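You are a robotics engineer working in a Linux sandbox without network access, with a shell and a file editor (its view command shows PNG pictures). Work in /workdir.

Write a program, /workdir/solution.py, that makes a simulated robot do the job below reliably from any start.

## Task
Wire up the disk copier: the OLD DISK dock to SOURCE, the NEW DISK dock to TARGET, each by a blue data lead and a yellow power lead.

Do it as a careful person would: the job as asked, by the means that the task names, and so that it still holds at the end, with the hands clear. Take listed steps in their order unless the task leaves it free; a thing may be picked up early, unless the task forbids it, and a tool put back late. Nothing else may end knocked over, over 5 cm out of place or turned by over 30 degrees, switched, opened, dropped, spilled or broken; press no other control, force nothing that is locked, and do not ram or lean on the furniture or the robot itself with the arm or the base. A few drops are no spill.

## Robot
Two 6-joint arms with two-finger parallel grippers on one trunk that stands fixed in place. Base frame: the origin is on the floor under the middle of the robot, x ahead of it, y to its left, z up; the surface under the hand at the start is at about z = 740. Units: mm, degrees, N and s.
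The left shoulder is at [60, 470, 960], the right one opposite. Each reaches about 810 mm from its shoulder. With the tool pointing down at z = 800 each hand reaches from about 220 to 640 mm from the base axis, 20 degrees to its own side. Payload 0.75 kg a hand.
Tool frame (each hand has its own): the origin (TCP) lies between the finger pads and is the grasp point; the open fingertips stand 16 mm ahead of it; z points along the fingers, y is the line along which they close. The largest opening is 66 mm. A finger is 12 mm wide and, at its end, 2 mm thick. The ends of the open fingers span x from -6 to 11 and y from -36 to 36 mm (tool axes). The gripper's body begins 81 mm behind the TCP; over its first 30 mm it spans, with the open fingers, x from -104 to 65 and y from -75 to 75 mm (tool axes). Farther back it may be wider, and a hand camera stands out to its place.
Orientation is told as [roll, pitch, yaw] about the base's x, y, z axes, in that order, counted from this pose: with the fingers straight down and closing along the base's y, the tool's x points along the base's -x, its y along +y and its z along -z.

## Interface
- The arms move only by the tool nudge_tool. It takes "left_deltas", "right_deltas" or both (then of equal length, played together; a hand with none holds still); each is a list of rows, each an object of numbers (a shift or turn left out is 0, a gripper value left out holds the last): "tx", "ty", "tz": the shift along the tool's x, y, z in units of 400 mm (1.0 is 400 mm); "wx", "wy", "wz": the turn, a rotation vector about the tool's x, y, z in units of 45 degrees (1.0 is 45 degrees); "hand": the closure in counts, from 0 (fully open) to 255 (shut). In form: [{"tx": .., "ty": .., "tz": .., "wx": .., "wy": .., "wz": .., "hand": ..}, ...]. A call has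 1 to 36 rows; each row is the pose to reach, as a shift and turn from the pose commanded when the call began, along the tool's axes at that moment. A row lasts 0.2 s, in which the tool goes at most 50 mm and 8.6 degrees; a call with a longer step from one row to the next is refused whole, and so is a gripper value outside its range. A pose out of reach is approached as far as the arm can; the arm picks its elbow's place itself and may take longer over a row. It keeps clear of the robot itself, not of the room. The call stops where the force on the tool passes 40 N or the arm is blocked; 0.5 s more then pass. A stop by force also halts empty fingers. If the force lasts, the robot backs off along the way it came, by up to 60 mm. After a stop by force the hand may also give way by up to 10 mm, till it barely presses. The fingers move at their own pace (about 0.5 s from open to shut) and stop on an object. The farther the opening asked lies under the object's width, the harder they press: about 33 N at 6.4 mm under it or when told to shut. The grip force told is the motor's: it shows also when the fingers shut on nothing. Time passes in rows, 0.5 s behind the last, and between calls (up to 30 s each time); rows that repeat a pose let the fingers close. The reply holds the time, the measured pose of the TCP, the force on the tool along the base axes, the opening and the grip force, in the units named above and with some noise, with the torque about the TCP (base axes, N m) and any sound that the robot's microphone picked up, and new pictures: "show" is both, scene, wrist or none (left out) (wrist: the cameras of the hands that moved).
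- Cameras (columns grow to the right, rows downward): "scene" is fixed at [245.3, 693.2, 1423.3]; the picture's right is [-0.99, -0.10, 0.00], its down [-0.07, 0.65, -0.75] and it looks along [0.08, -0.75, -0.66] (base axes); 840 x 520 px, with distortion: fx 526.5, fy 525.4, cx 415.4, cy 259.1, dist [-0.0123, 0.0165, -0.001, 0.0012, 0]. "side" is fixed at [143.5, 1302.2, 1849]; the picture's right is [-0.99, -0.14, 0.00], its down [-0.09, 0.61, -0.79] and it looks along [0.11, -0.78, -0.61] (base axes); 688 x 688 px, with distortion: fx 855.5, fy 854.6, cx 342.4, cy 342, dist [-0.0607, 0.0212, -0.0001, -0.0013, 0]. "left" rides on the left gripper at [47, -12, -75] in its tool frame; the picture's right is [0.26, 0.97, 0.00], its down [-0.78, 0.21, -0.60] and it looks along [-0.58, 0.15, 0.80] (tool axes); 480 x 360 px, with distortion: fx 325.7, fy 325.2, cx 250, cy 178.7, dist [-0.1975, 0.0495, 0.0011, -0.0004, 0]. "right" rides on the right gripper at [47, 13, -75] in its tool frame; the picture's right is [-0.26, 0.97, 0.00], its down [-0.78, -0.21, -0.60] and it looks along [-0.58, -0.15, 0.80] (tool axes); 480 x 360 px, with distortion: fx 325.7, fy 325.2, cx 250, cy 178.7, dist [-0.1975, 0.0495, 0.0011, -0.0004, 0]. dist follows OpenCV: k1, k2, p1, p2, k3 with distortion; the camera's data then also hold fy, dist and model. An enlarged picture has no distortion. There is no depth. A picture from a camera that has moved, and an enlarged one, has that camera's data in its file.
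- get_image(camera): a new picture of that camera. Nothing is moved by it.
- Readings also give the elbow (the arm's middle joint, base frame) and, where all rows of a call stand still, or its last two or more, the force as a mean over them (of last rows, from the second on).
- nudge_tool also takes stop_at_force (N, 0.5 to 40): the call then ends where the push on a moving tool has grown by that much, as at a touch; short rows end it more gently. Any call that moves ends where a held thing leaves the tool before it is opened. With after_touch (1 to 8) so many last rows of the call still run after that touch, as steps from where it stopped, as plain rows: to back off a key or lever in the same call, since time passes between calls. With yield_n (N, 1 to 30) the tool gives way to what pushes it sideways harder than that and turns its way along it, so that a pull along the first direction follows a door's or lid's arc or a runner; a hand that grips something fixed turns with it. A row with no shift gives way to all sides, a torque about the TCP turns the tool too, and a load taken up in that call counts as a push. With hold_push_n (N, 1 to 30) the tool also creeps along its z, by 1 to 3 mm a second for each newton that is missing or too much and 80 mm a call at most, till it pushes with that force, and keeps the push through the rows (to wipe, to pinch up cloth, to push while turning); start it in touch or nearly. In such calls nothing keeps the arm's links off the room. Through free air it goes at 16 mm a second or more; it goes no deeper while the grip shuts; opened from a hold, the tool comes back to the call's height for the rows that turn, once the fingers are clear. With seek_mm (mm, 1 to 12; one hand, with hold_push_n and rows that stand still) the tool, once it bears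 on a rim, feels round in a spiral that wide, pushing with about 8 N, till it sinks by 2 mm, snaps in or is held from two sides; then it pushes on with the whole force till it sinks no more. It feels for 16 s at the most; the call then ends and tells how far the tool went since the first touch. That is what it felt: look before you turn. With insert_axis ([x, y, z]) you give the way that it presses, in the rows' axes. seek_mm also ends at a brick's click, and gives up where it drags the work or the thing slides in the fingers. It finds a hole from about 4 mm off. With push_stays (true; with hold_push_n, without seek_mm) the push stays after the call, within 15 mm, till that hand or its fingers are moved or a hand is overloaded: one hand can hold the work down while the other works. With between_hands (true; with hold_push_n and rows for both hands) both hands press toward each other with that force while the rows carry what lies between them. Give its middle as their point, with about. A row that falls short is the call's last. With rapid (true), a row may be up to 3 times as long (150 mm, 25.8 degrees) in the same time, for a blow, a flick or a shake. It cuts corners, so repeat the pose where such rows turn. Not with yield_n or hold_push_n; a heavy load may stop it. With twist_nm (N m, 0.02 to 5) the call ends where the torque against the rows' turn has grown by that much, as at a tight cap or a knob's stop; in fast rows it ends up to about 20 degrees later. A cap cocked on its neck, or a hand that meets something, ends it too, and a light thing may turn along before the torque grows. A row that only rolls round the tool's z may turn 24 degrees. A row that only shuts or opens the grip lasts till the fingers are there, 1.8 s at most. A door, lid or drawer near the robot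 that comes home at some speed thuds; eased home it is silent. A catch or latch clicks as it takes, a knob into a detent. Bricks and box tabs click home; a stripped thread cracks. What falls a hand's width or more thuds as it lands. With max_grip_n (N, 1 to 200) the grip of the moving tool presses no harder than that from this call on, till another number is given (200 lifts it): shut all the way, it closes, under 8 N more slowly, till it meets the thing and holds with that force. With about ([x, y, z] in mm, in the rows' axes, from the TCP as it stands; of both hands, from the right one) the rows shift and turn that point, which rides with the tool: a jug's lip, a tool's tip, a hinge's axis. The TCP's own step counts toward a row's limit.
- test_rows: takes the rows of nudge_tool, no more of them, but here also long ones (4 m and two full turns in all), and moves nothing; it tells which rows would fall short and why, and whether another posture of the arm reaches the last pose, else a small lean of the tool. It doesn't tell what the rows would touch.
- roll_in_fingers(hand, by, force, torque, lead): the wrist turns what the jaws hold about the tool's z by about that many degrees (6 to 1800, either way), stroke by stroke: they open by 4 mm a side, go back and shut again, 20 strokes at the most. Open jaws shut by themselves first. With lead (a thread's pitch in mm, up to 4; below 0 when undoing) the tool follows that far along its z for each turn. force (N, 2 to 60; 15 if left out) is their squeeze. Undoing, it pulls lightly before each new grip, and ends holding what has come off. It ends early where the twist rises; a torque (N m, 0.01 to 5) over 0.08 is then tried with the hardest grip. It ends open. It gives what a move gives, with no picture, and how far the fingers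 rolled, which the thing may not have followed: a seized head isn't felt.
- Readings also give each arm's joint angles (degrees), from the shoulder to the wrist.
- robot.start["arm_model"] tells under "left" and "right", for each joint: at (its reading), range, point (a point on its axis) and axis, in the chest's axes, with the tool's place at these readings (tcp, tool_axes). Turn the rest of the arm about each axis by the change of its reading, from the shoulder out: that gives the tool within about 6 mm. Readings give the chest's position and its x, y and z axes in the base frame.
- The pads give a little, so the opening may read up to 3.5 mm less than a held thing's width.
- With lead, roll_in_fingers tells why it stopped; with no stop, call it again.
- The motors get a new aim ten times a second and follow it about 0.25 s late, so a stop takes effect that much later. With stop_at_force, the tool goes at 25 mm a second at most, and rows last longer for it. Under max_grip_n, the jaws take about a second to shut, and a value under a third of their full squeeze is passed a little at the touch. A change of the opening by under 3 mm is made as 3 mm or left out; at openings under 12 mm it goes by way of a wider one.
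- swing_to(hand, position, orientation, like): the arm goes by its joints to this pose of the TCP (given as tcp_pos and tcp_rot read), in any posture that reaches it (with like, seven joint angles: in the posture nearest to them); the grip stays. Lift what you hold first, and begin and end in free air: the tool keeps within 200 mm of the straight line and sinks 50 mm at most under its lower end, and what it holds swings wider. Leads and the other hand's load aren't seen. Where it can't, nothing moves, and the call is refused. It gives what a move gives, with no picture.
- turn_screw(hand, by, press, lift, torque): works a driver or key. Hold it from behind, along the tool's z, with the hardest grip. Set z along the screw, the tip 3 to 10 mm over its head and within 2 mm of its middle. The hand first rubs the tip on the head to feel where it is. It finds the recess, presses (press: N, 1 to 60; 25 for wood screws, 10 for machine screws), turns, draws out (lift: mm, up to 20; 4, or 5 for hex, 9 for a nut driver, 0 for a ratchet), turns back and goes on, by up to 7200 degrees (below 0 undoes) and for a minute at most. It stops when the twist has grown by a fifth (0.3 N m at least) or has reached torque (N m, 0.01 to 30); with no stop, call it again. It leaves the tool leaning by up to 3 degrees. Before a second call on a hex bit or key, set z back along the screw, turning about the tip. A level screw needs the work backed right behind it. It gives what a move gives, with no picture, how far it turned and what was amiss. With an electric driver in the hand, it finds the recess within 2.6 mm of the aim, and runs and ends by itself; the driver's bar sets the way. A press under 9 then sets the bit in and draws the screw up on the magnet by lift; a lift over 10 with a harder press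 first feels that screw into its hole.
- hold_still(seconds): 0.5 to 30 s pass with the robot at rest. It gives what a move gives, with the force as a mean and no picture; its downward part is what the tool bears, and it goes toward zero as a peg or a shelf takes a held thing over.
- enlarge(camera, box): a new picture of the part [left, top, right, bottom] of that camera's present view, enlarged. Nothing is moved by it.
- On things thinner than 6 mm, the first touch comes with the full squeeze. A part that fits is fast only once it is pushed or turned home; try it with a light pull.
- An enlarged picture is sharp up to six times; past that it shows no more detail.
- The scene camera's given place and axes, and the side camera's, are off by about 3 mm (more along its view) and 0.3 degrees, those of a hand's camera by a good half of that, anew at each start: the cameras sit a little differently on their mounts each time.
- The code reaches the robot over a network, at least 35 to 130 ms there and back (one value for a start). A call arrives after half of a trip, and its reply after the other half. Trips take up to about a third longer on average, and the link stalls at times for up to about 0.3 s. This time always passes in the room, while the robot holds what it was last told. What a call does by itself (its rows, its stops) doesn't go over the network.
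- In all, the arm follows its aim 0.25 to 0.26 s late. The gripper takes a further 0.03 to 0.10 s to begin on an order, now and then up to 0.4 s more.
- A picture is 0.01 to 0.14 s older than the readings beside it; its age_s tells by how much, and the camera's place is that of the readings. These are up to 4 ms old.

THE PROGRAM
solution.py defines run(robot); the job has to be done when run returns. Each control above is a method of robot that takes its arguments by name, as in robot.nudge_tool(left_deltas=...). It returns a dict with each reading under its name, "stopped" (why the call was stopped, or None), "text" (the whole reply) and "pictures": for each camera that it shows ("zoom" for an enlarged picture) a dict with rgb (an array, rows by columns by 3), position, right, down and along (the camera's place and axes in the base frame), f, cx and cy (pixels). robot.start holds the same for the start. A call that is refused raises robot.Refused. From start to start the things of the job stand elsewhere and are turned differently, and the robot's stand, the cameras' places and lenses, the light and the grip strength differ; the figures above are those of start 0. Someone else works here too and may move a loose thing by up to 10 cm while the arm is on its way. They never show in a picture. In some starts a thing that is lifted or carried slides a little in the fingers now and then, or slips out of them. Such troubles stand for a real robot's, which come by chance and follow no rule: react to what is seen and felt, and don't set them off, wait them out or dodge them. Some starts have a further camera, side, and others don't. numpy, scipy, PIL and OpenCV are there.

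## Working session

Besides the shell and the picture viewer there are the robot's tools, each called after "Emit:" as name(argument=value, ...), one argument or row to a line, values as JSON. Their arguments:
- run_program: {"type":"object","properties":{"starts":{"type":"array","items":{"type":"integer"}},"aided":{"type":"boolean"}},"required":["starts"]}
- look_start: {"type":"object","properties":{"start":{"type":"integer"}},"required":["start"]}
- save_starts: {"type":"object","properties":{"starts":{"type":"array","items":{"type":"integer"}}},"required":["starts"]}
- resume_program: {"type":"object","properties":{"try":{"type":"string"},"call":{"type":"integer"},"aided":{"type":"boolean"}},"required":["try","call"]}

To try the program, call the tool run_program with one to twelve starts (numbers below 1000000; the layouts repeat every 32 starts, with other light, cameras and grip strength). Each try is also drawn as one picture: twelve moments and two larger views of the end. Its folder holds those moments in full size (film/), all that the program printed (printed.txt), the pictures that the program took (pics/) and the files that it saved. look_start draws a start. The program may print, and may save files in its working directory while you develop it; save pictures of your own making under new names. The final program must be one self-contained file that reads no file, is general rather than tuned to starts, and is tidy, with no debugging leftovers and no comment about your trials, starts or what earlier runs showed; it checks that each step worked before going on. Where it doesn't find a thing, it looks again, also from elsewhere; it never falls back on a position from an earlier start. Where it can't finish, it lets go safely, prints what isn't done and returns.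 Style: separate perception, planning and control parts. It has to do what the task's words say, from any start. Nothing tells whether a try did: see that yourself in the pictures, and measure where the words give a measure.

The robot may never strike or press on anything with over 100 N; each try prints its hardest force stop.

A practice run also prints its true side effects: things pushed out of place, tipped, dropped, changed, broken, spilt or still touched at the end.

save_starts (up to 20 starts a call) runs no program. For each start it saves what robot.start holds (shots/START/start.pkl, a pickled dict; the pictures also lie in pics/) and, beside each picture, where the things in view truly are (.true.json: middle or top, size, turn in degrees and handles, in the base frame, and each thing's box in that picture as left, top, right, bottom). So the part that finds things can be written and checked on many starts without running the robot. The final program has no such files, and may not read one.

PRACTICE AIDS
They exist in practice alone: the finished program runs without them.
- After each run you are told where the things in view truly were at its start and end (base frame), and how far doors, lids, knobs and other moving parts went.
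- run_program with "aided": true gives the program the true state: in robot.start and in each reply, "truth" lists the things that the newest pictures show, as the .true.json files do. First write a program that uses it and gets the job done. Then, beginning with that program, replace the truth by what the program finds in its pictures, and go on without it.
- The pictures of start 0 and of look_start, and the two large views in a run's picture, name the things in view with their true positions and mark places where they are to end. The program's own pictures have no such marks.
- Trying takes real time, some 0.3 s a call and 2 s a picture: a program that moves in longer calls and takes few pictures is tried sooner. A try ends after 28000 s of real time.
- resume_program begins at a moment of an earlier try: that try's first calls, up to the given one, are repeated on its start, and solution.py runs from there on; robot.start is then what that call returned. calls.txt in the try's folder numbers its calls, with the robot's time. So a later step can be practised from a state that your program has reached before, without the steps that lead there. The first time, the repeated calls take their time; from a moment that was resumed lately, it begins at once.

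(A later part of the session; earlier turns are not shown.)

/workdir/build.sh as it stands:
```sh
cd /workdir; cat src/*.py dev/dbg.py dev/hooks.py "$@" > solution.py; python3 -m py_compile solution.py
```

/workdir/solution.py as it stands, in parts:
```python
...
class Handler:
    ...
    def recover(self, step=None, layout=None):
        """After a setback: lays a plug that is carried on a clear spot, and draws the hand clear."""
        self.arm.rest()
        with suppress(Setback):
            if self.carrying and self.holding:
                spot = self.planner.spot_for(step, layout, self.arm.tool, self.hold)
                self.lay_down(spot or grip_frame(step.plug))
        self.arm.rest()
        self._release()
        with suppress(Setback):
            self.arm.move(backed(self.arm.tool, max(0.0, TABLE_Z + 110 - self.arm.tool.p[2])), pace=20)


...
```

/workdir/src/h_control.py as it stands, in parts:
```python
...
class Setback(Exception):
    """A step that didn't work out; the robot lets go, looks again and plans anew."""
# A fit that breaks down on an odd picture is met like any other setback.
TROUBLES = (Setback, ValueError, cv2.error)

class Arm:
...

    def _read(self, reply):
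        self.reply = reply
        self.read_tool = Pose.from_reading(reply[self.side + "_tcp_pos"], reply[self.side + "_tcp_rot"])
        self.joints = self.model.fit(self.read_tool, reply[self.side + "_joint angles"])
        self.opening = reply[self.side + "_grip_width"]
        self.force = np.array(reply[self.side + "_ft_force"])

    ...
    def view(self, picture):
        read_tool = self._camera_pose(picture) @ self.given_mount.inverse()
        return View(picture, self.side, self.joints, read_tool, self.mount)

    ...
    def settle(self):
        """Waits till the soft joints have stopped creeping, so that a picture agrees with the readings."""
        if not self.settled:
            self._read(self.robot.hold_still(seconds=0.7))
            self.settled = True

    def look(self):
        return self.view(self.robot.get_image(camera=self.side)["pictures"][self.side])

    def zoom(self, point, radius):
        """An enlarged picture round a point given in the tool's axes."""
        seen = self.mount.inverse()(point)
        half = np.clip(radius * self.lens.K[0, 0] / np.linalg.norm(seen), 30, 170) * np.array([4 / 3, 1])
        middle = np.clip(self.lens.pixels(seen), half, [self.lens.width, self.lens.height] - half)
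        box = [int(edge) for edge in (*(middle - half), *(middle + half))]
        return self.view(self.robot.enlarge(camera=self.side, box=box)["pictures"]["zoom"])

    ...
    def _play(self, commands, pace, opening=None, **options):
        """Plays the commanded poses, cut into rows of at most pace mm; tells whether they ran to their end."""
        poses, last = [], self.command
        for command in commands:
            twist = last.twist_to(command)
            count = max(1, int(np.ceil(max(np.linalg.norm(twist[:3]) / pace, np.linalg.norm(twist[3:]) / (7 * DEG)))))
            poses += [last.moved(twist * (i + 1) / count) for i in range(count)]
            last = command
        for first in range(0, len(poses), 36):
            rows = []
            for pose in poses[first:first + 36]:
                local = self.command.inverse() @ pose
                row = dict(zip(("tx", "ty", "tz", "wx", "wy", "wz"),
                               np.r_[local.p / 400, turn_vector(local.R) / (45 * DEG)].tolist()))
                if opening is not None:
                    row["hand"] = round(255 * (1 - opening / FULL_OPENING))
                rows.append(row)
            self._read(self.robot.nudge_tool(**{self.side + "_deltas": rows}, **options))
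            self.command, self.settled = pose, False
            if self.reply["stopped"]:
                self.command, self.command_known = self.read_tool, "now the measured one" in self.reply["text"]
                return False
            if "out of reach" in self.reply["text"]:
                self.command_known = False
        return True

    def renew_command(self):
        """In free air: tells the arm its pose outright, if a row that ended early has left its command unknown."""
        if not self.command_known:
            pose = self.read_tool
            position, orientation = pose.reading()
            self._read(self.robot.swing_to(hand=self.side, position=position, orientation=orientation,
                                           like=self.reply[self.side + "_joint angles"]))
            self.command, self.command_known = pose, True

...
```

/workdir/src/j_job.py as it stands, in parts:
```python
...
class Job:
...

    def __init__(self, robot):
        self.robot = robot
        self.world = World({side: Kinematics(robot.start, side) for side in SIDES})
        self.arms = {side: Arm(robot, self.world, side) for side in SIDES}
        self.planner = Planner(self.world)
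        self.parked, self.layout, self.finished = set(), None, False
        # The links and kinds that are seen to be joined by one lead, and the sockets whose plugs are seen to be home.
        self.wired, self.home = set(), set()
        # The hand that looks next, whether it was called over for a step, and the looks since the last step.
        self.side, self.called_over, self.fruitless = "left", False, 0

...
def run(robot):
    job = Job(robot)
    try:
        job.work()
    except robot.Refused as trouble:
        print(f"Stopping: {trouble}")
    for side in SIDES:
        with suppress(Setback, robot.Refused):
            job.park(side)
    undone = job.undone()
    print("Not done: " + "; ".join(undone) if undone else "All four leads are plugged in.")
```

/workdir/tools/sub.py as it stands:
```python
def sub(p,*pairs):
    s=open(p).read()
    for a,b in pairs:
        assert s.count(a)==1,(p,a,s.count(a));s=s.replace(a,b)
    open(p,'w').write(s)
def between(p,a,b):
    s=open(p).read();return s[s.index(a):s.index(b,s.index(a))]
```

```bash
cd /workdir && grep -l "Stopping" runs/*/printed.txt | head; python3 - <<'E'
import sys;sys.path[:0]=['tools']
from sub import sub
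sub('src/h_control.py',
('TROUBLES = (Setback, ValueError, cv2.error)','TROUBLES = (Setback, ValueError, IndexError, cv2.error)'),
('''    def _read(self, reply):
''','''    def _call(self, control, **arguments):
        """Calls one of the robot's controls; a refusal is a setback."""
        try:
            return control(**arguments)
        except self.robot.Refused as refusal:
            raise Setback(f"refused: {refusal}") from refusal

    def _read(self, reply):
'''),
('self._read(self.robot.hold_still(seconds=0.7))','self._read(self._call(self.robot.hold_still, seconds=0.7))'),
('self.view(self.robot.get_image(camera=self.side)["pictures"][self.side])','self.view(self._call(self.robot.get_image, camera=self.side)["pictures"][self.side])'),
('self.view(self.robot.enlarge(camera=self.side, box=box)["pictures"]["zoom"])','self.view(self._call(self.robot.enlarge, camera=self.side, box=box)["pictures"]["zoom"])'),
('self._read(self.robot.nudge_tool(**{self.side + "_deltas": rows}, **options))','self._read(self._call(self.robot.nudge_tool, **{self.side + "_deltas": rows}, **options))'),
('''            self._read(self.robot.swing_to(hand=self.side, position=position, orientation=orientation,
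                                           like=self.reply[self.side + "_joint angles"]))
''','''            self._read(self._call(self.robot.swing_to, hand=self.side, position=position, orientation=orientation,
                                  like=self.reply[self.side + "_joint angles"]))
'''))
sub('src/j_job.py',
('    except robot.Refused as trouble:\n','    except Setback as trouble:\n'),
('with suppress(Setback, robot.Refused):','with suppress(Setback):'),
('''    def __init__(self, robot):
        self.robot = robot
''','''    def __init__(self, robot):
'''))
E
grep -n "self.robot\|robot\." src/*.py | cut -c1-150
cat src/*.py > solution.py && python3 -m py_compile solution.py && awk 'length>120' solution.py | wc -l; wc solution.py; grep -n "open(\|pickle\|truth\|print(\|TODO\|debug\|run [0-9]\|start [0-9]" solution.py; grep -n "#" solution.py | grep -v "=====" | cut -c1-140; tail -c 200 solution.py | cat -A | tail -3; cp -r src bak/src029; cp solution.py bak/final029.py
```

```text
src/b_models.py:112:# The axes u, v and outward of a face that looks at the robot.
src/h_control.py:24:        self.robot, self.world, self.side = robot, world, side
src/h_control.py:26:        self._read(robot.start)
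src/h_control.py:28:        picture = robot.start["pictures"][side]
src/h_control.py:41:        except self.robot.Refused as refusal:
src/h_control.py:71:            self._read(self._call(self.robot.hold_still, seconds=0.7))
src/h_control.py:75:        return self.view(self._call(self.robot.get_image, camera=self.side)["pictures"][self.side])
src/h_control.py:83:        return self.view(self._call(self.robot.enlarge, camera=self.side, box=box)["pictures"]["zoom"])
src/h_control.py:109:            self._read(self._call(self.robot.nudge_tool, **{self.side + "_deltas": rows}, **options))
src/h_control.py:123:            self._read(self._call(self.robot.swing_to, hand=self.side, position=position, orientation=orientation,
src/j_job.py:15:        self.world = World({side: Kinematics(robot.start, side) for side in SIDES})
0
  2319  13938 116873 solution.py
2239:            print(f"Trying again: {trouble}")
2297:                print(f"Looking again: {trouble}")
2314:        print(f"Stopping: {trouble}")
2319:    print("Not done: " + "; ".join(undone) if undone else "All four leads are plugged in.")
18:# Geometry
148:# Models of the things
161:# The strokes of each capital letter in a unit square.
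181:# Each printed word: its foot and head over the table, its stroke, and each letter's left and right.
199:    # A socket's mouth stands a little proud of the print, so from above it looks lower than it is.
255:# Each box as blocks: how far behind its face they begin and end, their half width and their height.
258:# The axes u, v and outward of a face that looks at the robot.
316:# The sockets to be joined, left to right; each pair takes one lead of each kind.
321:# A finger's cross-sections from its tip back: z, the x of its two edges, and its two faces' distance from the pad.
324:# The edges that outline the open fingertips for the left hand's camera, each with its finger on the same side.
346:# Perception: pictures and the printed faces
540:# Perception: where the hands and the boxes truly are
685:# Perception: plugs and fingertips
903:# Perception: the leads on the table
1077:    # The scores of what looks like a plug, and what it costs to leave it unexplained.
1203:# Planning
1319:    # How far before the boxes, and to either side of the copier, things may be put.
1670:# Control: one arm
1677:# A fit that breaks down on an odd picture is met like any other setback.
1684:    # How far each joint trails its command when it turns, how far it sags, and its stiffness (N mm per radian).
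1688:    # The first joint gives no more torque once it trails by about this much.
1861:# Control: handling one plug
1868:    # Where to aim, across and up from the socket's middle, at each new touch.
1871:    # The rising push (N), and how deep the nose has to be after each (mm) if it has found the hole.
1875:    # A plug is home within the first gap (mm), and has yet to snap in if it stands out by more than the second.
1881:        # The plug's pose in the tool's axes: as it was taken, and as it was last seen.
2131:# The job
2138:    # The places from which the left hand looks over the table (the right one opposite), and its swings there.
2148:        # The links and kinds that are seen to be joined by one lead, and the sockets whose plugs are seen to be home.
2150:        # The hand that looks next, whether it was called over for a step, and the looks since the last step.
            job.park(side)$
    undone = job.undone()$
    print("Not done: " + "; ".join(undone) if undone else "All four leads are plugged in.")$
```

Emit:
run_program(
  starts=[20018,30003,40020,50005,60022,70007,80024,90011,100030,110015,120004,129997],
  aided=false,
)

```text
start 20018: the program ran to its end; ended at 589 s after 453 calls; force stops 0; side effects: none; picture: runs/029_start20018/film.png
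truly, at the start (base frame, mm): blue data lead middle [321.0, 117.0, 743.0]; blue data plug middle [441.0, 120.0, 745.0], turned -115.0 degrees; blue data plug middle [385.0, 15.0, 745.0], turned -118.0 degrees; blue data lead middle [322.0, -137.0, 743.0]; blue data plug middle [406.0, -50.0, 745.0], turned -74.0 degrees; blue data plug middle [439.0, -165.0, 745.0], turned -74.0 degrees; yellow power lead middle [295.0, 229.0, 744.0]; yellow power plug middle [387.0, 308.0, 745.0], turned -74.0 degrees; yellow power plug middle [409.0, 198.0, 745.0], turned -79.0 degrees; yellow power lead middle [267.0, -207.0, 744.0]; yellow power plug middle [341.0, -111.0, 746.0], turned -67.0 degrees; yellow power plug middle [387.0, -222.0, 745.0], turned -67.0 degrees
truly, at the end (base frame, mm): blue data lead middle [409.0, 139.0, 774.0]; blue data plug middle [494.0, 260.0, 793.0], turned -90.0 degrees; blue data plug middle [494.0, 18.0, 792.0], turned -91.0 degrees; blue data lead middle [408.0, -160.0, 774.0]; blue data plug middle [494.0, -39.0, 792.0], turned -88.0 degrees; blue data plug middle [494.0, -280.0, 792.0], turned -90.0 degrees; yellow power lead middle [396.0, 141.0, 766.0]; yellow power plug middle [495.0, 210.0, 792.0], turned -90.0 degrees; yellow power plug middle [495.0, 70.0, 792.0], turned -90.0 degrees; yellow power lead middle [395.0, -161.0, 767.0]; yellow power plug middle [495.0, -90.0, 792.0], turned -90.0 degrees; yellow power plug middle [494.0, -230.0, 792.0], turned -90.0 degrees; cover screw middle [370.0, 515.0, 752.0], turned -90.0 degrees; cover screw middle [370.0, 545.0, 752.0], turned -90.0 degrees; vented base cover middle [210.0, 525.0, 747.0], turned -90.0 degrees; cover screw middle [370.0, 575.0, 752.0], turned -90.0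 degrees
All four leads are plugged in.

start 30003: the program ran to its end; ended at 2963 s after 1942 calls; force stops 0; side effects: none; picture: runs/029_start30003/film.png
truly, at the start (base frame, mm): blue data lead middle [302.0, 107.0, 743.0]; blue data plug middle [422.0, 115.0, 745.0], turned -118.0 degrees; blue data plug middle [371.0, 7.0, 745.0], turned -116.0 degrees; blue data lead middle [339.0, -158.0, 744.0]; blue data plug middle [391.0, -49.0, 745.0], turned -55.0 degrees; blue data plug middle [460.0, -147.0, 745.0], turned -55.0 degrees; yellow power lead middle [325.0, 79.0, 745.0]; yellow power plug middle [401.0, 173.0, 746.0], turned -71.0 degrees; yellow power plug middle [445.0, 58.0, 745.0], turned -68.0 degrees; yellow power lead middle [308.0, -201.0, 743.0]; yellow power plug middle [382.0, -105.0, 745.0], turned -64.0 degrees; yellow power plug middle [428.0, -215.0, 745.0], turned -67.0 degrees
truly, at the end (base frame, mm): blue data lead middle [356.0, 188.0, 755.0]; blue data plug middle [494.0, 258.0, 792.0], turned -86.0 degrees; blue data plug middle [371.0, 52.0, 747.0], turned -125.0 degrees; blue data lead middle [406.0, -159.0, 776.0]; blue data plug middle [494.0, -39.0, 792.0], turned -89.0 degrees; blue data plug middle [494.0, -280.0, 792.0], turned -92.0 degrees; yellow power lead middle [396.0, 146.0, 764.0]; yellow power plug middle [495.0, 210.0, 791.0], turned -90.0 degrees; yellow power plug middle [495.0, 70.0, 791.0], turned -90.0 degrees; yellow power lead middle [397.0, -160.0, 766.0]; yellow power plug middle [494.0, -90.0, 793.0], turned -90.0 degrees; yellow power plug middle [494.0, -230.0, 792.0], turned -90.0 degrees; electric cross screwdriver middle [429.0, 750.0, 899.0], turned -90.0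 degrees
Trying again: the hand is held back
Trying again: the hand is held back
Trying again: the hand is held back
Trying again: the hand is held back
Trying again: the hand is held back
Trying again: the hand is held back
Trying again: the hand is held back
Trying again: the hand is held back
Trying again: the hand is held back
Trying again: the hand is held back
Trying again: the hand is held back
Trying again: the hand is held back
Trying again: the hand is held back
Trying again: the hand is held back
Trying again: the hand is held back
Trying again: the hand is held back
Trying again: the hand is held back
Trying again: the hand is held back
Trying again: the hand is held back
Trying again: the hand is held back
Trying again: the hand is held back
Trying again: the hand is held back
Trying again: the hand is held back
Trying again: the hand is held back
Trying again: the hand is held back
Trying again: the hand is held back
Trying again: the hand is held back
Trying again: the hand is held back
Trying again: the hand is held back
Trying again: the hand is held back
Trying again: the hand is held back
Trying again: the hand is held back
Trying again: the hand is held back
Trying again: the hand is held back
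Trying again: the hand is held back
Trying again: the hand is held back
Trying again: the hand is held back
Not done: data lead between OLD DISK and SOURCE

start 40020: the program ran to its end; ended at 831 s after 532 calls; force stops 0; side effects: none; picture: runs/029_start40020/film.png
truly, at the start (base frame, mm): blue data lead middle [303.0, 91.0, 744.0]; blue data plug middle [415.0, 137.0, 745.0], turned -96.0 degrees; blue data plug middle [399.0, 19.0, 745.0], turned -98.0 degrees; blue data lead middle [314.0, -57.0, 743.0]; blue data plug middle [429.0, -20.0, 745.0], turned -102.0 degrees; blue data plug middle [404.0, -138.0, 745.0], turned -102.0 degrees; yellow power lead middle [340.0, 199.0, 743.0]; yellow power plug middle [403.0, 303.0, 745.0], turned -62.0 degrees; yellow power plug middle [460.0, 197.0, 745.0], turned -59.0 degrees; yellow power lead middle [347.0, -193.0, 743.0]; yellow power plug middle [467.0, -206.0, 745.0], turned -126.0 degrees; yellow power plug middle [398.0, -303.0, 745.0], turned -126.0 degrees
truly, at the end (base frame, mm): blue data lead middle [408.0, 139.0, 773.0]; blue data plug middle [494.0, 260.0, 792.0], turned -89.0 degrees; blue data plug middle [494.0, 19.0, 792.0], turned -91.0 degrees; blue data lead middle [409.0, -154.0, 774.0]; blue data plug middle [494.0, -38.0, 792.0], turned -89.0 degrees; blue data plug middle [494.0, -280.0, 793.0], turned -90.0 degrees; yellow power lead middle [396.0, 139.0, 767.0]; yellow power plug middle [495.0, 210.0, 792.0], turned -90.0 degrees; yellow power plug middle [495.0, 70.0, 792.0], turned -90.0 degrees; yellow power lead middle [395.0, -161.0, 766.0]; yellow power plug middle [495.0, -90.0, 792.0], turned -90.0 degrees; yellow power plug middle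 [495.0, -230.0, 792.0], turned -90.0 degrees; cover screw middle [370.0, 515.0, 752.0], turned -90.0 degrees; vented base cover middle [210.0, 525.0, 747.0], turned -90.0 degrees; blue screw stand middle [370.0, 560.0, 745.0], turned -90.0 degrees; electric cross screwdriver middle [429.0, 750.0, 899.0], turned -90.0 degrees
All four leads are plugged in.

start 50005: the program ran to its end; ended at 647 s after 467 calls; force stops 0; side effects: none; picture: runs/029_start50005/film.png
truly, at the start (base frame, mm): blue data lead middle [347.0, 45.0, 743.0]; blue data plug middle [439.0, 124.0, 745.0], turned -79.0 degrees; blue data plug middle [461.0, 6.0, 745.0], turned -79.0 degrees; blue data lead middle [304.0, -78.0, 743.0]; blue data plug middle [420.0, -47.0, 745.0], turned -105.0 degrees; blue data plug middle [390.0, -163.0, 745.0], turned -105.0 degrees; yellow power lead middle [344.0, 304.0, 743.0]; yellow power plug middle [459.0, 339.0, 745.0], turned -103.0 degrees; yellow power plug middle [433.0, 222.0, 745.0], turned -103.0 degrees; yellow power lead middle [288.0, -209.0, 743.0]; yellow power plug middle [353.0, -106.0, 746.0], turned -63.0 degrees; yellow power plug middle [409.0, -213.0, 745.0], turned -62.0 degrees
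truly, at the end (base frame, mm): blue data lead middle [408.0, 140.0, 775.0]; blue data plug middle [494.0, 260.0, 793.0], turned -90.0 degrees; blue data plug middle [494.0, 19.0, 792.0], turned -93.0 degrees; blue data lead middle [408.0, -159.0, 774.0]; blue data plug middle [494.0, -38.0, 792.0], turned -89.0 degrees; blue data plug middle [494.0, -280.0, 793.0], turned -91.0 degrees; yellow power lead middle [395.0, 141.0, 768.0]; yellow power plug middle [495.0, 210.0, 792.0], turned -90.0 degrees; yellow power plug middle [495.0, 70.0, 792.0], turned -90.0 degrees; yellow power lead middle [395.0, -161.0, 768.0]; yellow power plug middle [495.0, -90.0, 792.0], turned -90.0 degrees; yellow power plug middle [495.0, -230.0, 792.0], turned -90.0 degrees; vented base cover middle [210.0, 525.0, 747.0], turned -90.0 degrees; blue screw stand middle [370.0, 560.0, 745.0], turned -90.0 degrees; electric cross screwdriver middle [429.0, 750.0, 899.0], turned -90.0 degrees; way bar (green end pushed in: it drives in; red: o middle [424.0, 750.0, 848.0], slid to 5.0 (shut -5.0, open 5.0)
truly, parts that move: way bar (green end pushed in: it drives in; red: o slides from -5 (shut) to 5 (open) mm: 5 at the start, 5 to 5 on the way, 5 at the end; electric cross screwdriver shaft turns from 0 (shut) to 360 (open) degrees: 0 at the start, 0 to 0 on the way, 0 at the end
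All four leads are plugged in.

start 60022: the program ran to its end; ended at 881 s after 571 calls; force stops 0; side effects: none; picture: runs/029_start60022/film.png
truly, at the start (base frame, mm): blue data lead middle [292.0, 92.0, 743.0]; blue data plug middle [397.0, 153.0, 745.0], turned -89.0 degrees; blue data plug middle [398.0, 33.0, 745.0], turned -89.0 degrees; blue data lead middle [326.0, -105.0, 743.0]; blue data plug middle [422.0, -31.0, 745.0], turned -82.0 degrees; blue data plug middle [438.0, -150.0, 745.0], turned -82.0 degrees; yellow power lead middle [302.0, 287.0, 743.0]; yellow power plug middle [422.0, 303.0, 745.0], turned -112.0 degrees; yellow power plug middle [377.0, 191.0, 745.0], turned -112.0 degrees; yellow power lead middle [304.0, -289.0, 743.0]; yellow power plug middle [387.0, -200.0, 745.0], turned -73.0 degrees; yellow power plug middle [422.0, -315.0, 745.0], turned -73.0 degrees
truly, at the end (base frame, mm): blue data lead middle [409.0, 140.0, 771.0]; blue data plug middle [494.0, 260.0, 792.0], turned -90.0 degrees; blue data plug middle [494.0, 19.0, 792.0], turned -91.0 degrees; blue data lead middle [408.0, -159.0, 773.0]; blue data plug middle [494.0, -38.0, 792.0], turned -89.0 degrees; blue data plug middle [494.0, -280.0, 792.0], turned -90.0 degrees; yellow power lead middle [396.0, 133.0, 767.0]; yellow power plug middle [495.0, 210.0, 792.0], turned -90.0 degrees; yellow power plug middle [495.0, 70.0, 792.0], turned -90.0 degrees; yellow power lead middle [395.0, -160.0, 767.0]; yellow power plug middle [495.0, -90.0, 792.0], turned -90.0 degrees; yellow power plug middle [495.0, -230.0, 792.0], turned -90.0 degrees; vented base cover middle [210.0, 525.0, 747.0], turned -90.0 degrees; blue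 screw stand middle [370.0, 560.0, 745.0], turned -90.0 degrees; electric cross screwdriver middle [429.0, 750.0, 899.0], turned -90.0 degrees; way bar (green end pushed in: it drives in; red: o middle [424.0, 750.0, 848.0], slid to 5.0 (shut -5.0, open 5.0)
truly, parts that move: way bar (green end pushed in: it drives in; red: o slides from -5 (shut) to 5 (open) mm: 5 at the start, 5 to 5 on the way, 5 at the end
Trying again: the hand is held back
All four leads are plugged in.

start 70007: the program ran to its end; ended at 650 s after 476 calls; force stops 0; side effects: none; picture: runs/029_start70007/film.png
truly, at the start (base frame, mm): blue data lead middle [315.0, 102.0, 743.0]; blue data plug middle [430.0, 137.0, 745.0], turned -103.0 degrees; blue data plug middle [404.0, 20.0, 745.0], turned -103.0 degrees; blue data lead middle [318.0, -71.0, 743.0]; blue data plug middle [432.0, -31.0, 745.0], turned -101.0 degrees; blue data plug middle [409.0, -149.0, 745.0], turned -101.0 degrees; yellow power lead middle [303.0, 305.0, 743.0]; yellow power plug middle [423.0, 289.0, 745.0], turned -127.0 degrees; yellow power plug middle [350.0, 194.0, 745.0], turned -127.0 degrees; yellow power lead middle [334.0, -333.0, 743.0]; yellow power plug middle [412.0, -240.0, 745.0], turned -70.0 degrees; yellow power plug middle [454.0, -353.0, 745.0], turned -70.0 degrees
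truly, at the end (base frame, mm): blue data lead middle [407.0, 138.0, 774.0]; blue data plug middle [494.0, 259.0, 792.0], turned -88.0 degrees; blue data plug middle [494.0, 18.0, 793.0], turned -91.0 degrees; blue data lead middle [408.0, -159.0, 775.0]; blue data plug middle [494.0, -38.0, 792.0], turned -89.0 degrees; blue data plug middle [494.0, -280.0, 792.0], turned -90.0 degrees; yellow power lead middle [394.0, 140.0, 772.0]; yellow power plug middle [495.0, 210.0, 793.0], turned -90.0 degrees; yellow power plug middle [494.0, 70.0, 792.0], turned -90.0 degrees; yellow power lead middle [395.0, -161.0, 768.0]; yellow power plug middle [495.0, -90.0, 792.0], turned -90.0 degrees; yellow power plug middle [495.0, -230.0, 792.0], turned -90.0 degrees; cover screw middle [370.0, 515.0, 752.0], turned -90.0 degrees; cover screw middle [370.0, 545.0, 752.0], turned -90.0 degrees; vented base cover middle [210.0, 525.0, 747.0], turned -90.0 degrees; cover screw middle [370.0, 575.0, 752.0], turned -90.0 degrees
All four leads are plugged in.

start 80024: the program ran to its end; ended at 832 s after 541 calls; force stops 1, the hardest at 45 N; side effects: none; picture: runs/029_start80024/film.png
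truly, at the start (base frame, mm): blue data lead middle [245.0, 169.0, 743.0]; blue data plug middle [365.0, 183.0, 745.0], turned -113.0 degrees; blue data plug middle [318.0, 72.0, 745.0], turned -113.0 degrees; blue data lead middle [245.0, -75.0, 743.0]; blue data plug middle [323.0, 17.0, 745.0], turned -70.0 degrees; blue data plug middle [364.0, -96.0, 745.0], turned -70.0 degrees; yellow power lead middle [317.0, 367.0, 743.0]; yellow power plug middle [436.0, 388.0, 745.0], turned -110.0 degrees; yellow power plug middle [395.0, 275.0, 745.0], turned -110.0 degrees; yellow power lead middle [267.0, -274.0, 743.0]; yellow power plug middle [327.0, -168.0, 745.0], turned -59.0 degrees; yellow power plug middle [388.0, -272.0, 745.0], turned -59.0 degrees
truly, at the end (base frame, mm): blue data lead middle [358.0, 189.0, 771.0]; blue data plug middle [444.0, 310.0, 792.0], turned -89.0 degrees; blue data plug middle [444.0, 68.0, 792.0], turned -91.0 degrees; blue data lead middle [358.0, -109.0, 773.0]; blue data plug middle [444.0, 12.0, 792.0], turned -89.0 degrees; blue data plug middle [444.0, -230.0, 792.0], turned -91.0 degrees; yellow power lead middle [346.0, 186.0, 766.0]; yellow power plug middle [445.0, 260.0, 792.0], turned -90.0 degrees; yellow power plug middle [445.0, 120.0, 792.0], turned -90.0 degrees; yellow power lead middle [344.0, -110.0, 770.0]; yellow power plug middle [445.0, -40.0, 792.0], turned -90.0 degrees; yellow power plug middle [445.0, -180.0, 793.0], turned -90.0 degrees; vented base cover middle [160.0, 575.0, 747.0], turned -90.0 degrees; electric cross screwdriver middle [379.0, 800.0, 899.0], turned -90.0 degrees; way bar (green end pushed in: it drives in; red: o middle [374.0, 800.0, 848.0], slid to 5.0 (shut -5.0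, open 5.0)
truly, parts that move: electric cross screwdriver shaft turns from 0 (shut) to 360 (open) degrees: 0 at the start, 0 to 0 on the way, 0 at the end; way bar (green end pushed in: it drives in; red: o slides from -5 (shut) to 5 (open) mm: 5 at the start, 5 to 5 on the way, 5 at the end
Trying again: stopped in row 34 (left hand): the force on the tool passed its limit at 45 N (the readings are from after the stop); the commanded pose is now the measured one
Looking again: stopped in row 1 (right hand): the arm was blocked (hand on the robot's body); the commanded pose is now the measured one
All four leads are plugged in.

start 90011: the program ran to its end; ended at 2222 s after 1366 calls; force stops 0; side effects: none; picture: runs/029_start90011/film.png
truly, at the start (base frame, mm): blue data lead middle [280.0, 41.0, 744.0]; blue data plug middle [406.0, 45.0, 745.0], turned -116.0 degrees; blue data plug middle [339.0, -63.0, 745.0], turned -118.0 degrees; blue data lead middle [318.0, -67.0, 743.0]; blue data plug middle [432.0, -30.0, 745.0], turned -103.0 degrees; blue data plug middle [408.0, -147.0, 745.0], turned -101.0 degrees; yellow power lead middle [312.0, 253.0, 743.0]; yellow power plug middle [398.0, 338.0, 745.0], turned -75.0 degrees; yellow power plug middle [429.0, 222.0, 745.0], turned -75.0 degrees; yellow power lead middle [309.0, -314.0, 743.0]; yellow power plug middle [399.0, -233.0, 745.0], turned -78.0 degrees; yellow power plug middle [424.0, -351.0, 745.0], turned -78.0 degrees
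truly, at the end (base frame, mm): blue data lead middle [412.0, 134.0, 769.0]; blue data plug middle [494.0, 260.0, 792.0], turned -89.0 degrees; blue data plug middle [494.0, 18.0, 793.0], turned -90.0 degrees; blue data lead middle [414.0, -151.0, 770.0]; blue data plug middle [494.0, -40.0, 791.0], turned -86.0 degrees; blue data plug middle [494.0, -280.0, 792.0], turned -92.0 degrees; yellow power lead middle [398.0, 137.0, 761.0]; yellow power plug middle [495.0, 210.0, 792.0], turned -90.0 degrees; yellow power plug middle [495.0, 70.0, 792.0], turned -91.0 degrees; yellow power lead middle [408.0, -131.0, 763.0]; yellow power plug middle [495.0, -90.0, 792.0], turned -90.0 degrees; yellow power plug middle [495.0, -230.0, 792.0], turned -91.0 degrees; cover screw middle [370.0, 515.0, 752.0], turned -90.0 degrees; cover screw middle [370.0, 545.0, 752.0], turned -90.0 degrees; vented base cover middle [210.0, 525.0, 747.0], turned -90.0 degrees; blue screw stand middle [370.0, 560.0, 745.0], turned -90.0 degrees
Trying again: the plug sits askew in the fingers
Trying again: the plug sits askew in the fingers
Trying again: the plug isn't where it was
Trying again: the plug sits askew in the fingers
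Trying again: stopped in row 7 (left hand): the arm was blocked (hand on something outside); the commanded pose is now the measured one
Trying again: stopped in row 4 (right hand): the held thing left the tool; the commanded pose is now the measured one
Trying again: the fingers didn't shut on the cord
Trying again: the fingers didn't shut on the cord
Trying again: the fingers didn't shut on the cord
Trying again: the fingers didn't shut on the cord
Trying again: the fingers didn't shut on the cord
All four leads are plugged in.

start 100030: the program ran to its end; ended at 749 s after 537 calls; force stops 0; side effects: none; picture: runs/029_start100030/film.png
truly, at the start (base frame, mm): blue data lead middle [332.0, -80.0, 743.0]; blue data plug middle [401.0, 19.0, 745.0], turned -65.0 degrees; blue data plug middle [452.0, -89.0, 745.0], turned -65.0 degrees; blue data lead middle [353.0, -77.0, 744.0]; blue data plug middle [465.0, -32.0, 745.0], turned -98.0 degrees; blue data plug middle [448.0, -155.0, 745.0], turned -101.0 degrees; yellow power lead middle [321.0, 189.0, 743.0]; yellow power plug middle [442.0, 180.0, 745.0], turned -124.0 degrees; yellow power plug middle [375.0, 81.0, 745.0], turned -124.0 degrees; yellow power lead middle [255.0, -160.0, 742.0]; yellow power plug middle [351.0, -86.0, 746.0], turned -83.0 degrees; yellow power plug middle [367.0, -207.0, 745.0], turned -83.0 degrees
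truly, at the end (base frame, mm): blue data lead middle [407.0, -159.0, 776.0]; blue data plug middle [494.0, -38.0, 792.0], turned -89.0 degrees; blue data plug middle [494.0, -280.0, 792.0], turned -90.0 degrees; blue data lead middle [408.0, 138.0, 777.0]; blue data plug middle [494.0, 260.0, 792.0], turned -89.0 degrees; blue data plug middle [494.0, 18.0, 793.0], turned -90.0 degrees; yellow power lead middle [395.0, 140.0, 766.0]; yellow power plug middle [495.0, 210.0, 792.0], turned -90.0 degrees; yellow power plug middle [495.0, 70.0, 792.0], turned -90.0 degrees; yellow power lead middle [395.0, -160.0, 767.0]; yellow power plug middle [495.0, -90.0, 792.0], turned -90.0 degrees; yellow power plug middle [495.0, -230.0, 792.0], turned -90.0 degrees; cover screw middle [370.0, 515.0, 752.0], turned -90.0 degrees; vented base cover middle [210.0, 525.0, 747.0], turned -90.0 degrees; blue screw stand middle [370.0, 560.0, 745.0], turned -90.0 degrees
All four leads are plugged in.

start 110015: the program ran to its end; ended at 667 s after 480 calls; force stops 1, the hardest at 46 N; side effects: none; picture: runs/029_start110015/film.png
truly, at the start (base frame, mm): blue data lead middle [321.0, 64.0, 743.0]; blue data plug middle [414.0, 142.0, 745.0], turned -80.0 degrees; blue data plug middle [435.0, 23.0, 745.0], turned -80.0 degrees; blue data lead middle [411.0, -130.0, 746.0]; blue data plug middle [396.0, -39.0, 745.0], turned -68.0 degrees; blue data plug middle [441.0, -150.0, 745.0], turned -68.0 degrees; yellow power lead middle [378.0, 278.0, 743.0]; yellow power plug middle [483.0, 339.0, 745.0], turned -89.0 degrees; yellow power plug middle [484.0, 219.0, 745.0], turned -89.0 degrees; yellow power lead middle [250.0, -98.0, 742.0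]; yellow power plug middle [371.0, -86.0, 745.0], turned -114.0 degrees; yellow power plug middle [321.0, -196.0, 745.0], turned -114.0 degrees
truly, at the end (base frame, mm): blue data lead middle [408.0, 140.0, 775.0]; blue data plug middle [494.0, 260.0, 793.0], turned -90.0 degrees; blue data plug middle [494.0, 18.0, 792.0], turned -92.0 degrees; blue data lead middle [465.0, -171.0, 784.0]; blue data plug middle [494.0, -39.0, 792.0], turned -88.0 degrees; blue data plug middle [494.0, -280.0, 792.0], turned -91.0 degrees; yellow power lead middle [395.0, 141.0, 768.0]; yellow power plug middle [495.0, 210.0, 792.0], turned -90.0 degrees; yellow power plug middle [495.0, 70.0, 792.0], turned -90.0 degrees; yellow power lead middle [395.0, -160.0, 769.0]; yellow power plug middle [495.0, -90.0, 793.0], turned -90.0 degrees; yellow power plug middle [495.0, -230.0, 792.0], turned -90.0 degrees; vented base cover middle [210.0, 525.0, 747.0], turned -90.0 degrees; blue screw stand middle [370.0, 560.0, 745.0], turned -90.0 degrees; electric cross screwdriver middle [429.0, 750.0, 899.0], turned -90.0 degrees; way bar (green end pushed in: it drives in; red: o middle [424.0, 750.0, 848.0], slid to 5.0 (shut -5.0, open 5.0)
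truly, parts that move: way bar (green end pushed in: it drives in; red: o slides from -5 (shut) to 5 (open) mm: 5 at the start, 5 to 5 on the way, 5 at the end; electric cross screwdriver shaft turns from 0 (shut) to 360 (open) degrees: 0 at the start, 0 to 0 on the way, 0 at the end
Trying again: stopped in row 13 (left hand): the force on the tool passed its limit at 46 N (the readings are from after the stop); the commanded pose is now the measured one
All four leads are plugged in.

start 120004: the program ran to its end; ended at 1814 s after 1160 calls; force stops 0; side effects: none; picture: runs/029_start120004/film.png
truly, at the start (base frame, mm): blue data lead middle [342.0, -59.0, 743.0]; blue data plug middle [421.0, 33.0, 745.0], turned -70.0 degrees; blue data plug middle [461.0, -79.0, 745.0], turned -70.0 degrees; blue data lead middle [317.0, 91.0, 745.0]; blue data plug middle [433.0, 90.0, 745.0], turned -124.0 degrees; blue data plug middle [379.0, -18.0, 745.0], turned -120.0 degrees; yellow power lead middle [336.0, 160.0, 743.0]; yellow power plug middle [399.0, 263.0, 745.0], turned -61.0 degrees; yellow power plug middle [458.0, 158.0, 745.0], turned -61.0 degrees; yellow power lead middle [283.0, -175.0, 743.0]; yellow power plug middle [375.0, -96.0, 746.0], turned -79.0 degrees; yellow power plug middle [397.0, -214.0, 745.0], turned -79.0 degrees
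truly, at the end (base frame, mm): blue data lead middle [449.0, -121.0, 767.0]; blue data plug middle [496.0, 10.0, 748.0], turned -143.0 degrees; blue data plug middle [494.0, -279.0, 792.0], turned -94.0 degrees; blue data lead middle [455.0, 107.0, 766.0]; blue data plug middle [493.0, 258.0, 791.0], turned -85.0 degrees; blue data plug middle [494.0, 18.0, 792.0], turned 91.0 degrees; yellow power lead middle [394.0, 145.0, 770.0]; yellow power plug middle [494.0, 210.0, 792.0], turned -90.0 degrees; yellow power plug middle [494.0, 70.0, 792.0], turned -91.0 degrees; yellow power lead middle [456.0, -95.0, 776.0]; yellow power plug middle [493.0, -90.0, 792.0], turned -91.0 degrees; yellow power plug middle [494.0, -229.0, 792.0], turned -93.0 degrees; vented base cover middle [210.0, 525.0, 747.0], turned -90.0 degrees; electric cross screwdriver middle [429.0, 750.0, 899.0], turned -90.0 degrees; way bar (green end pushed in: it drives in; red: o middle [424.0, 750.0, 848.0], slid to 5.0 (shut -5.0, open 5.0); electric cross screwdriver shaft middle [430.0, 750.0, 795.0], turned to 0.0 degrees (shut 0.0, open 360.0)
truly, parts that move: way bar (green end pushed in: it drives in; red: o slides from -5 (shut) to 5 (open) mm: 5 at the start, 5 to 5 on the way, 5 at the end; electric cross screwdriver shaft turns from 0 (shut) to 360 (open) degrees: 0 at the start, 0 to 0 on the way, 0 at the end
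Trying again: held like this, the plug can't go in
Trying again: stopped in row 1 (right hand): the arm was blocked; the commanded pose is now the measured one
Trying again: held like this, the plug can't go in
Trying again: the plug doesn't find the socket
Trying again: stopped in row 4 (left hand): the force on the tool changed by as much as was asked; the commanded pose now lies on the row's line, as far along as the tool got
Trying again: the fingers didn't shut on the plug
Not done: data lead between TARGET and NEW DISK; power lead between TARGET and NEW DISK

start 129997: the program ran to its end; ended at 804 s after 554 calls; force stops 0; side effects: none; picture: runs/029_start129997/film.png
truly, at the start (base frame, mm): blue data lead middle [338.0, -53.0, 743.0]; blue data plug middle [425.0, 31.0, 745.0], turned -78.0 degrees; blue data plug middle [454.0, -86.0, 745.0], turned -76.0 degrees; blue data lead middle [290.0, -50.0, 744.0]; blue data plug middle [405.0, -14.0, 745.0], turned -100.0 degrees; blue data plug middle [380.0, -129.0, 745.0], turned -102.0 degrees; yellow power lead middle [292.0, 208.0, 743.0]; yellow power plug middle [353.0, 313.0, 745.0], turned -60.0 degrees; yellow power plug middle [413.0, 209.0, 745.0], turned -60.0 degrees; yellow power lead middle [260.0, -210.0, 742.0]; yellow power plug middle [378.0, -183.0, 745.0], turned -107.0 degrees; yellow power plug middle [344.0, -298.0, 745.0], turned -107.0 degrees
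truly, at the end (base frame, mm): blue data lead middle [407.0, 136.0, 775.0]; blue data plug middle [494.0, 259.0, 792.0], turned -88.0 degrees; blue data plug middle [494.0, 18.0, 791.0], turned -90.0 degrees; blue data lead middle [408.0, -157.0, 773.0]; blue data plug middle [494.0, -38.0, 792.0], turned -90.0 degrees; blue data plug middle [494.0, -280.0, 792.0], turned -91.0 degrees; yellow power lead middle [395.0, 140.0, 766.0]; yellow power plug middle [495.0, 210.0, 792.0], turned -90.0 degrees; yellow power plug middle [494.0, 70.0, 792.0], turned -90.0 degrees; yellow power lead middle [395.0, -160.0, 766.0]; yellow power plug middle [495.0, -90.0, 792.0], turned -90.0 degrees; yellow power plug middle [495.0, -230.0, 792.0], turned -90.0 degrees; vented base cover middle [210.0, 525.0, 747.0], turned -90.0 degrees; blue screw stand middle [370.0, 560.0, 745.0], turned -90.0 degrees; electric cross screwdriver middle [429.0, 750.0, 899.0], turned -90.0 degrees; way bar (green end pushed in: it drives in; red: o middle [424.0, 750.0, 848.0], slid to 5.0 (shut -5.0, open 5.0)
truly, parts that move: way bar (green end pushed in: it drives in; red: o slides from -5 (shut) to 5 (open) mm: 5 at the start, 5 to 5 on the way, 5 at the end
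Trying again: the fingers didn't shut on the cord
Trying again: the fingers didn't shut on the cord
All four leads are plugged in.
```

```bash
cd /workdir; ls runs/029_start30003; ls runs/029_start30003/pics | wc -l; ls runs/029_start30003/pics | head -8; sed -n '1,6p' runs/029_start30003/calls.txt | cut -c1-300; cat dev/dbg.py
```

```text
calls.txt
film
film.png
pics
printed.txt
solution.py
1000
000_left.json
000_left.png
000_right.json
000_right.png
000_scene.json
000_scene.png
000_side.json
000_side.png
1 2.2 s nudge_tool
2 3.6 s nudge_tool
3 4.9 s hold_still
4 5.0 s get_image
5 8.8 s nudge_tool
6 10.1 s hold_still
import pickle
np.set_printoptions(precision=2,suppress=True,linewidth=200)
class Rec:
    def __init__(s,r): s.r=r;s.start=r.start;s.Refused=r.Refused;s.log=[('start',{},r.start)]
    def __getattr__(s,n):
        def f(**k):
            o=getattr(s.r,n)(**k);s.log.append((n,k,o));return o
        return f
KEEP=[]
def keep(tag,**k): KEEP.append(dict(tag=tag,**k))
def plain(x):
    if isinstance(x,Pose): return ('Pose',x.R,x.p)
    if isinstance(x,View): return ('View',{k:plain(v) for k,v in x.__dict__.items() if k in ('rgb','K','dist','side','joints','read_tool','mount')})
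    if isinstance(x,dict): return {k:plain(v) for k,v in x.items()}
    if isinstance(x,list): return [plain(v) for v in x]
    return x
def dump(robot):
    pickle.dump(plain(KEEP),open('keep.pkl','wb'))
    pickle.dump([(n,k,{a:b for a,b in o.items() if a!='pictures'}) for n,k,o in robot.log],open('calls.pkl','wb'))
def tw(t): return np.r_[t[:3],t[3:]/DEG]
```

View /workdir/runs/029_start30003/film.png

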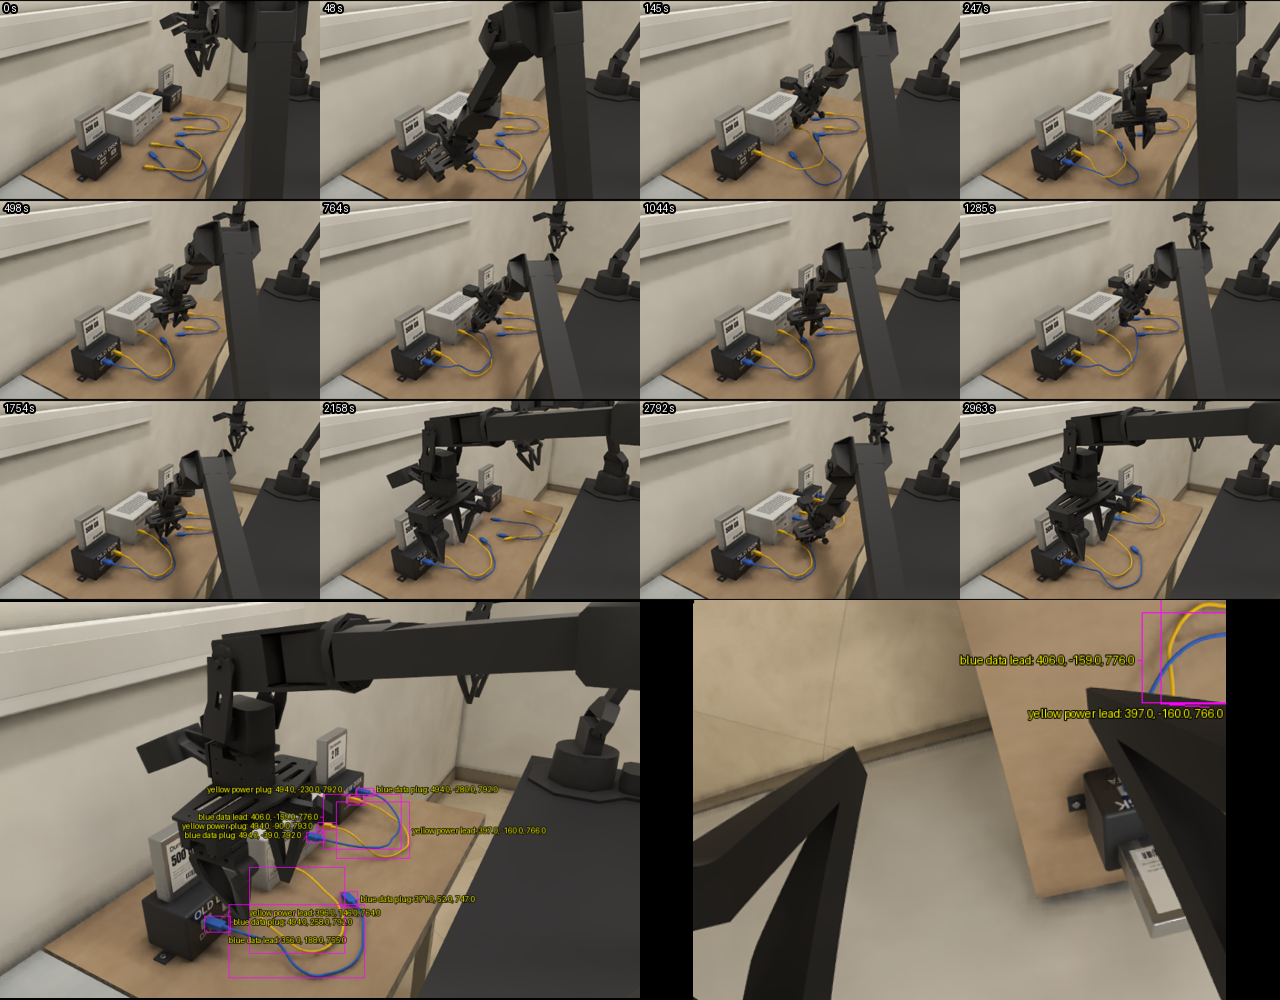

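View /workdir/runs/029_start120004/film.png

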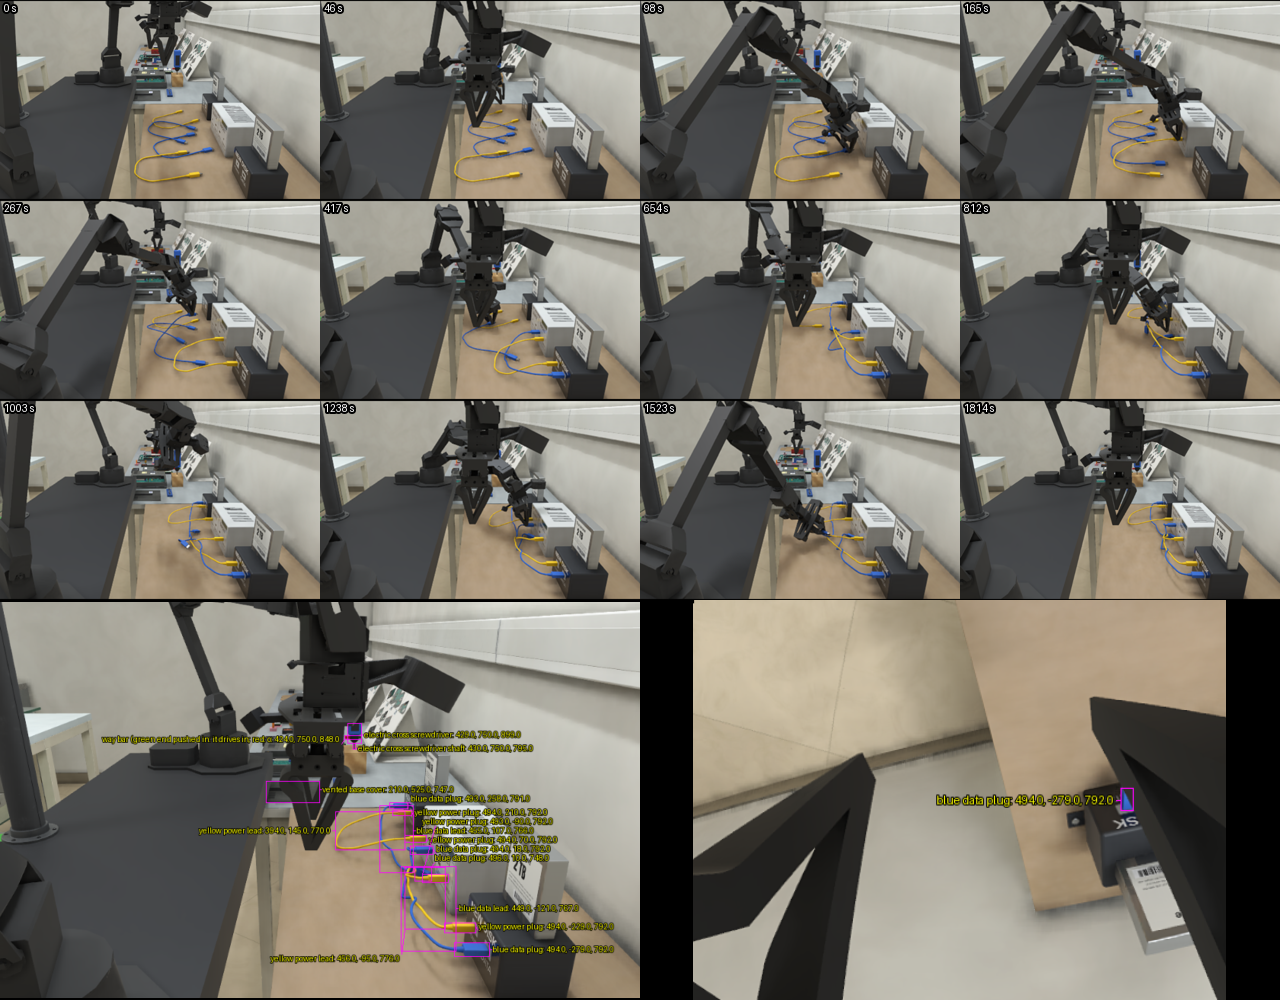

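```bash
cd /workdir && sh build.sh
```

```text
(no output)
```

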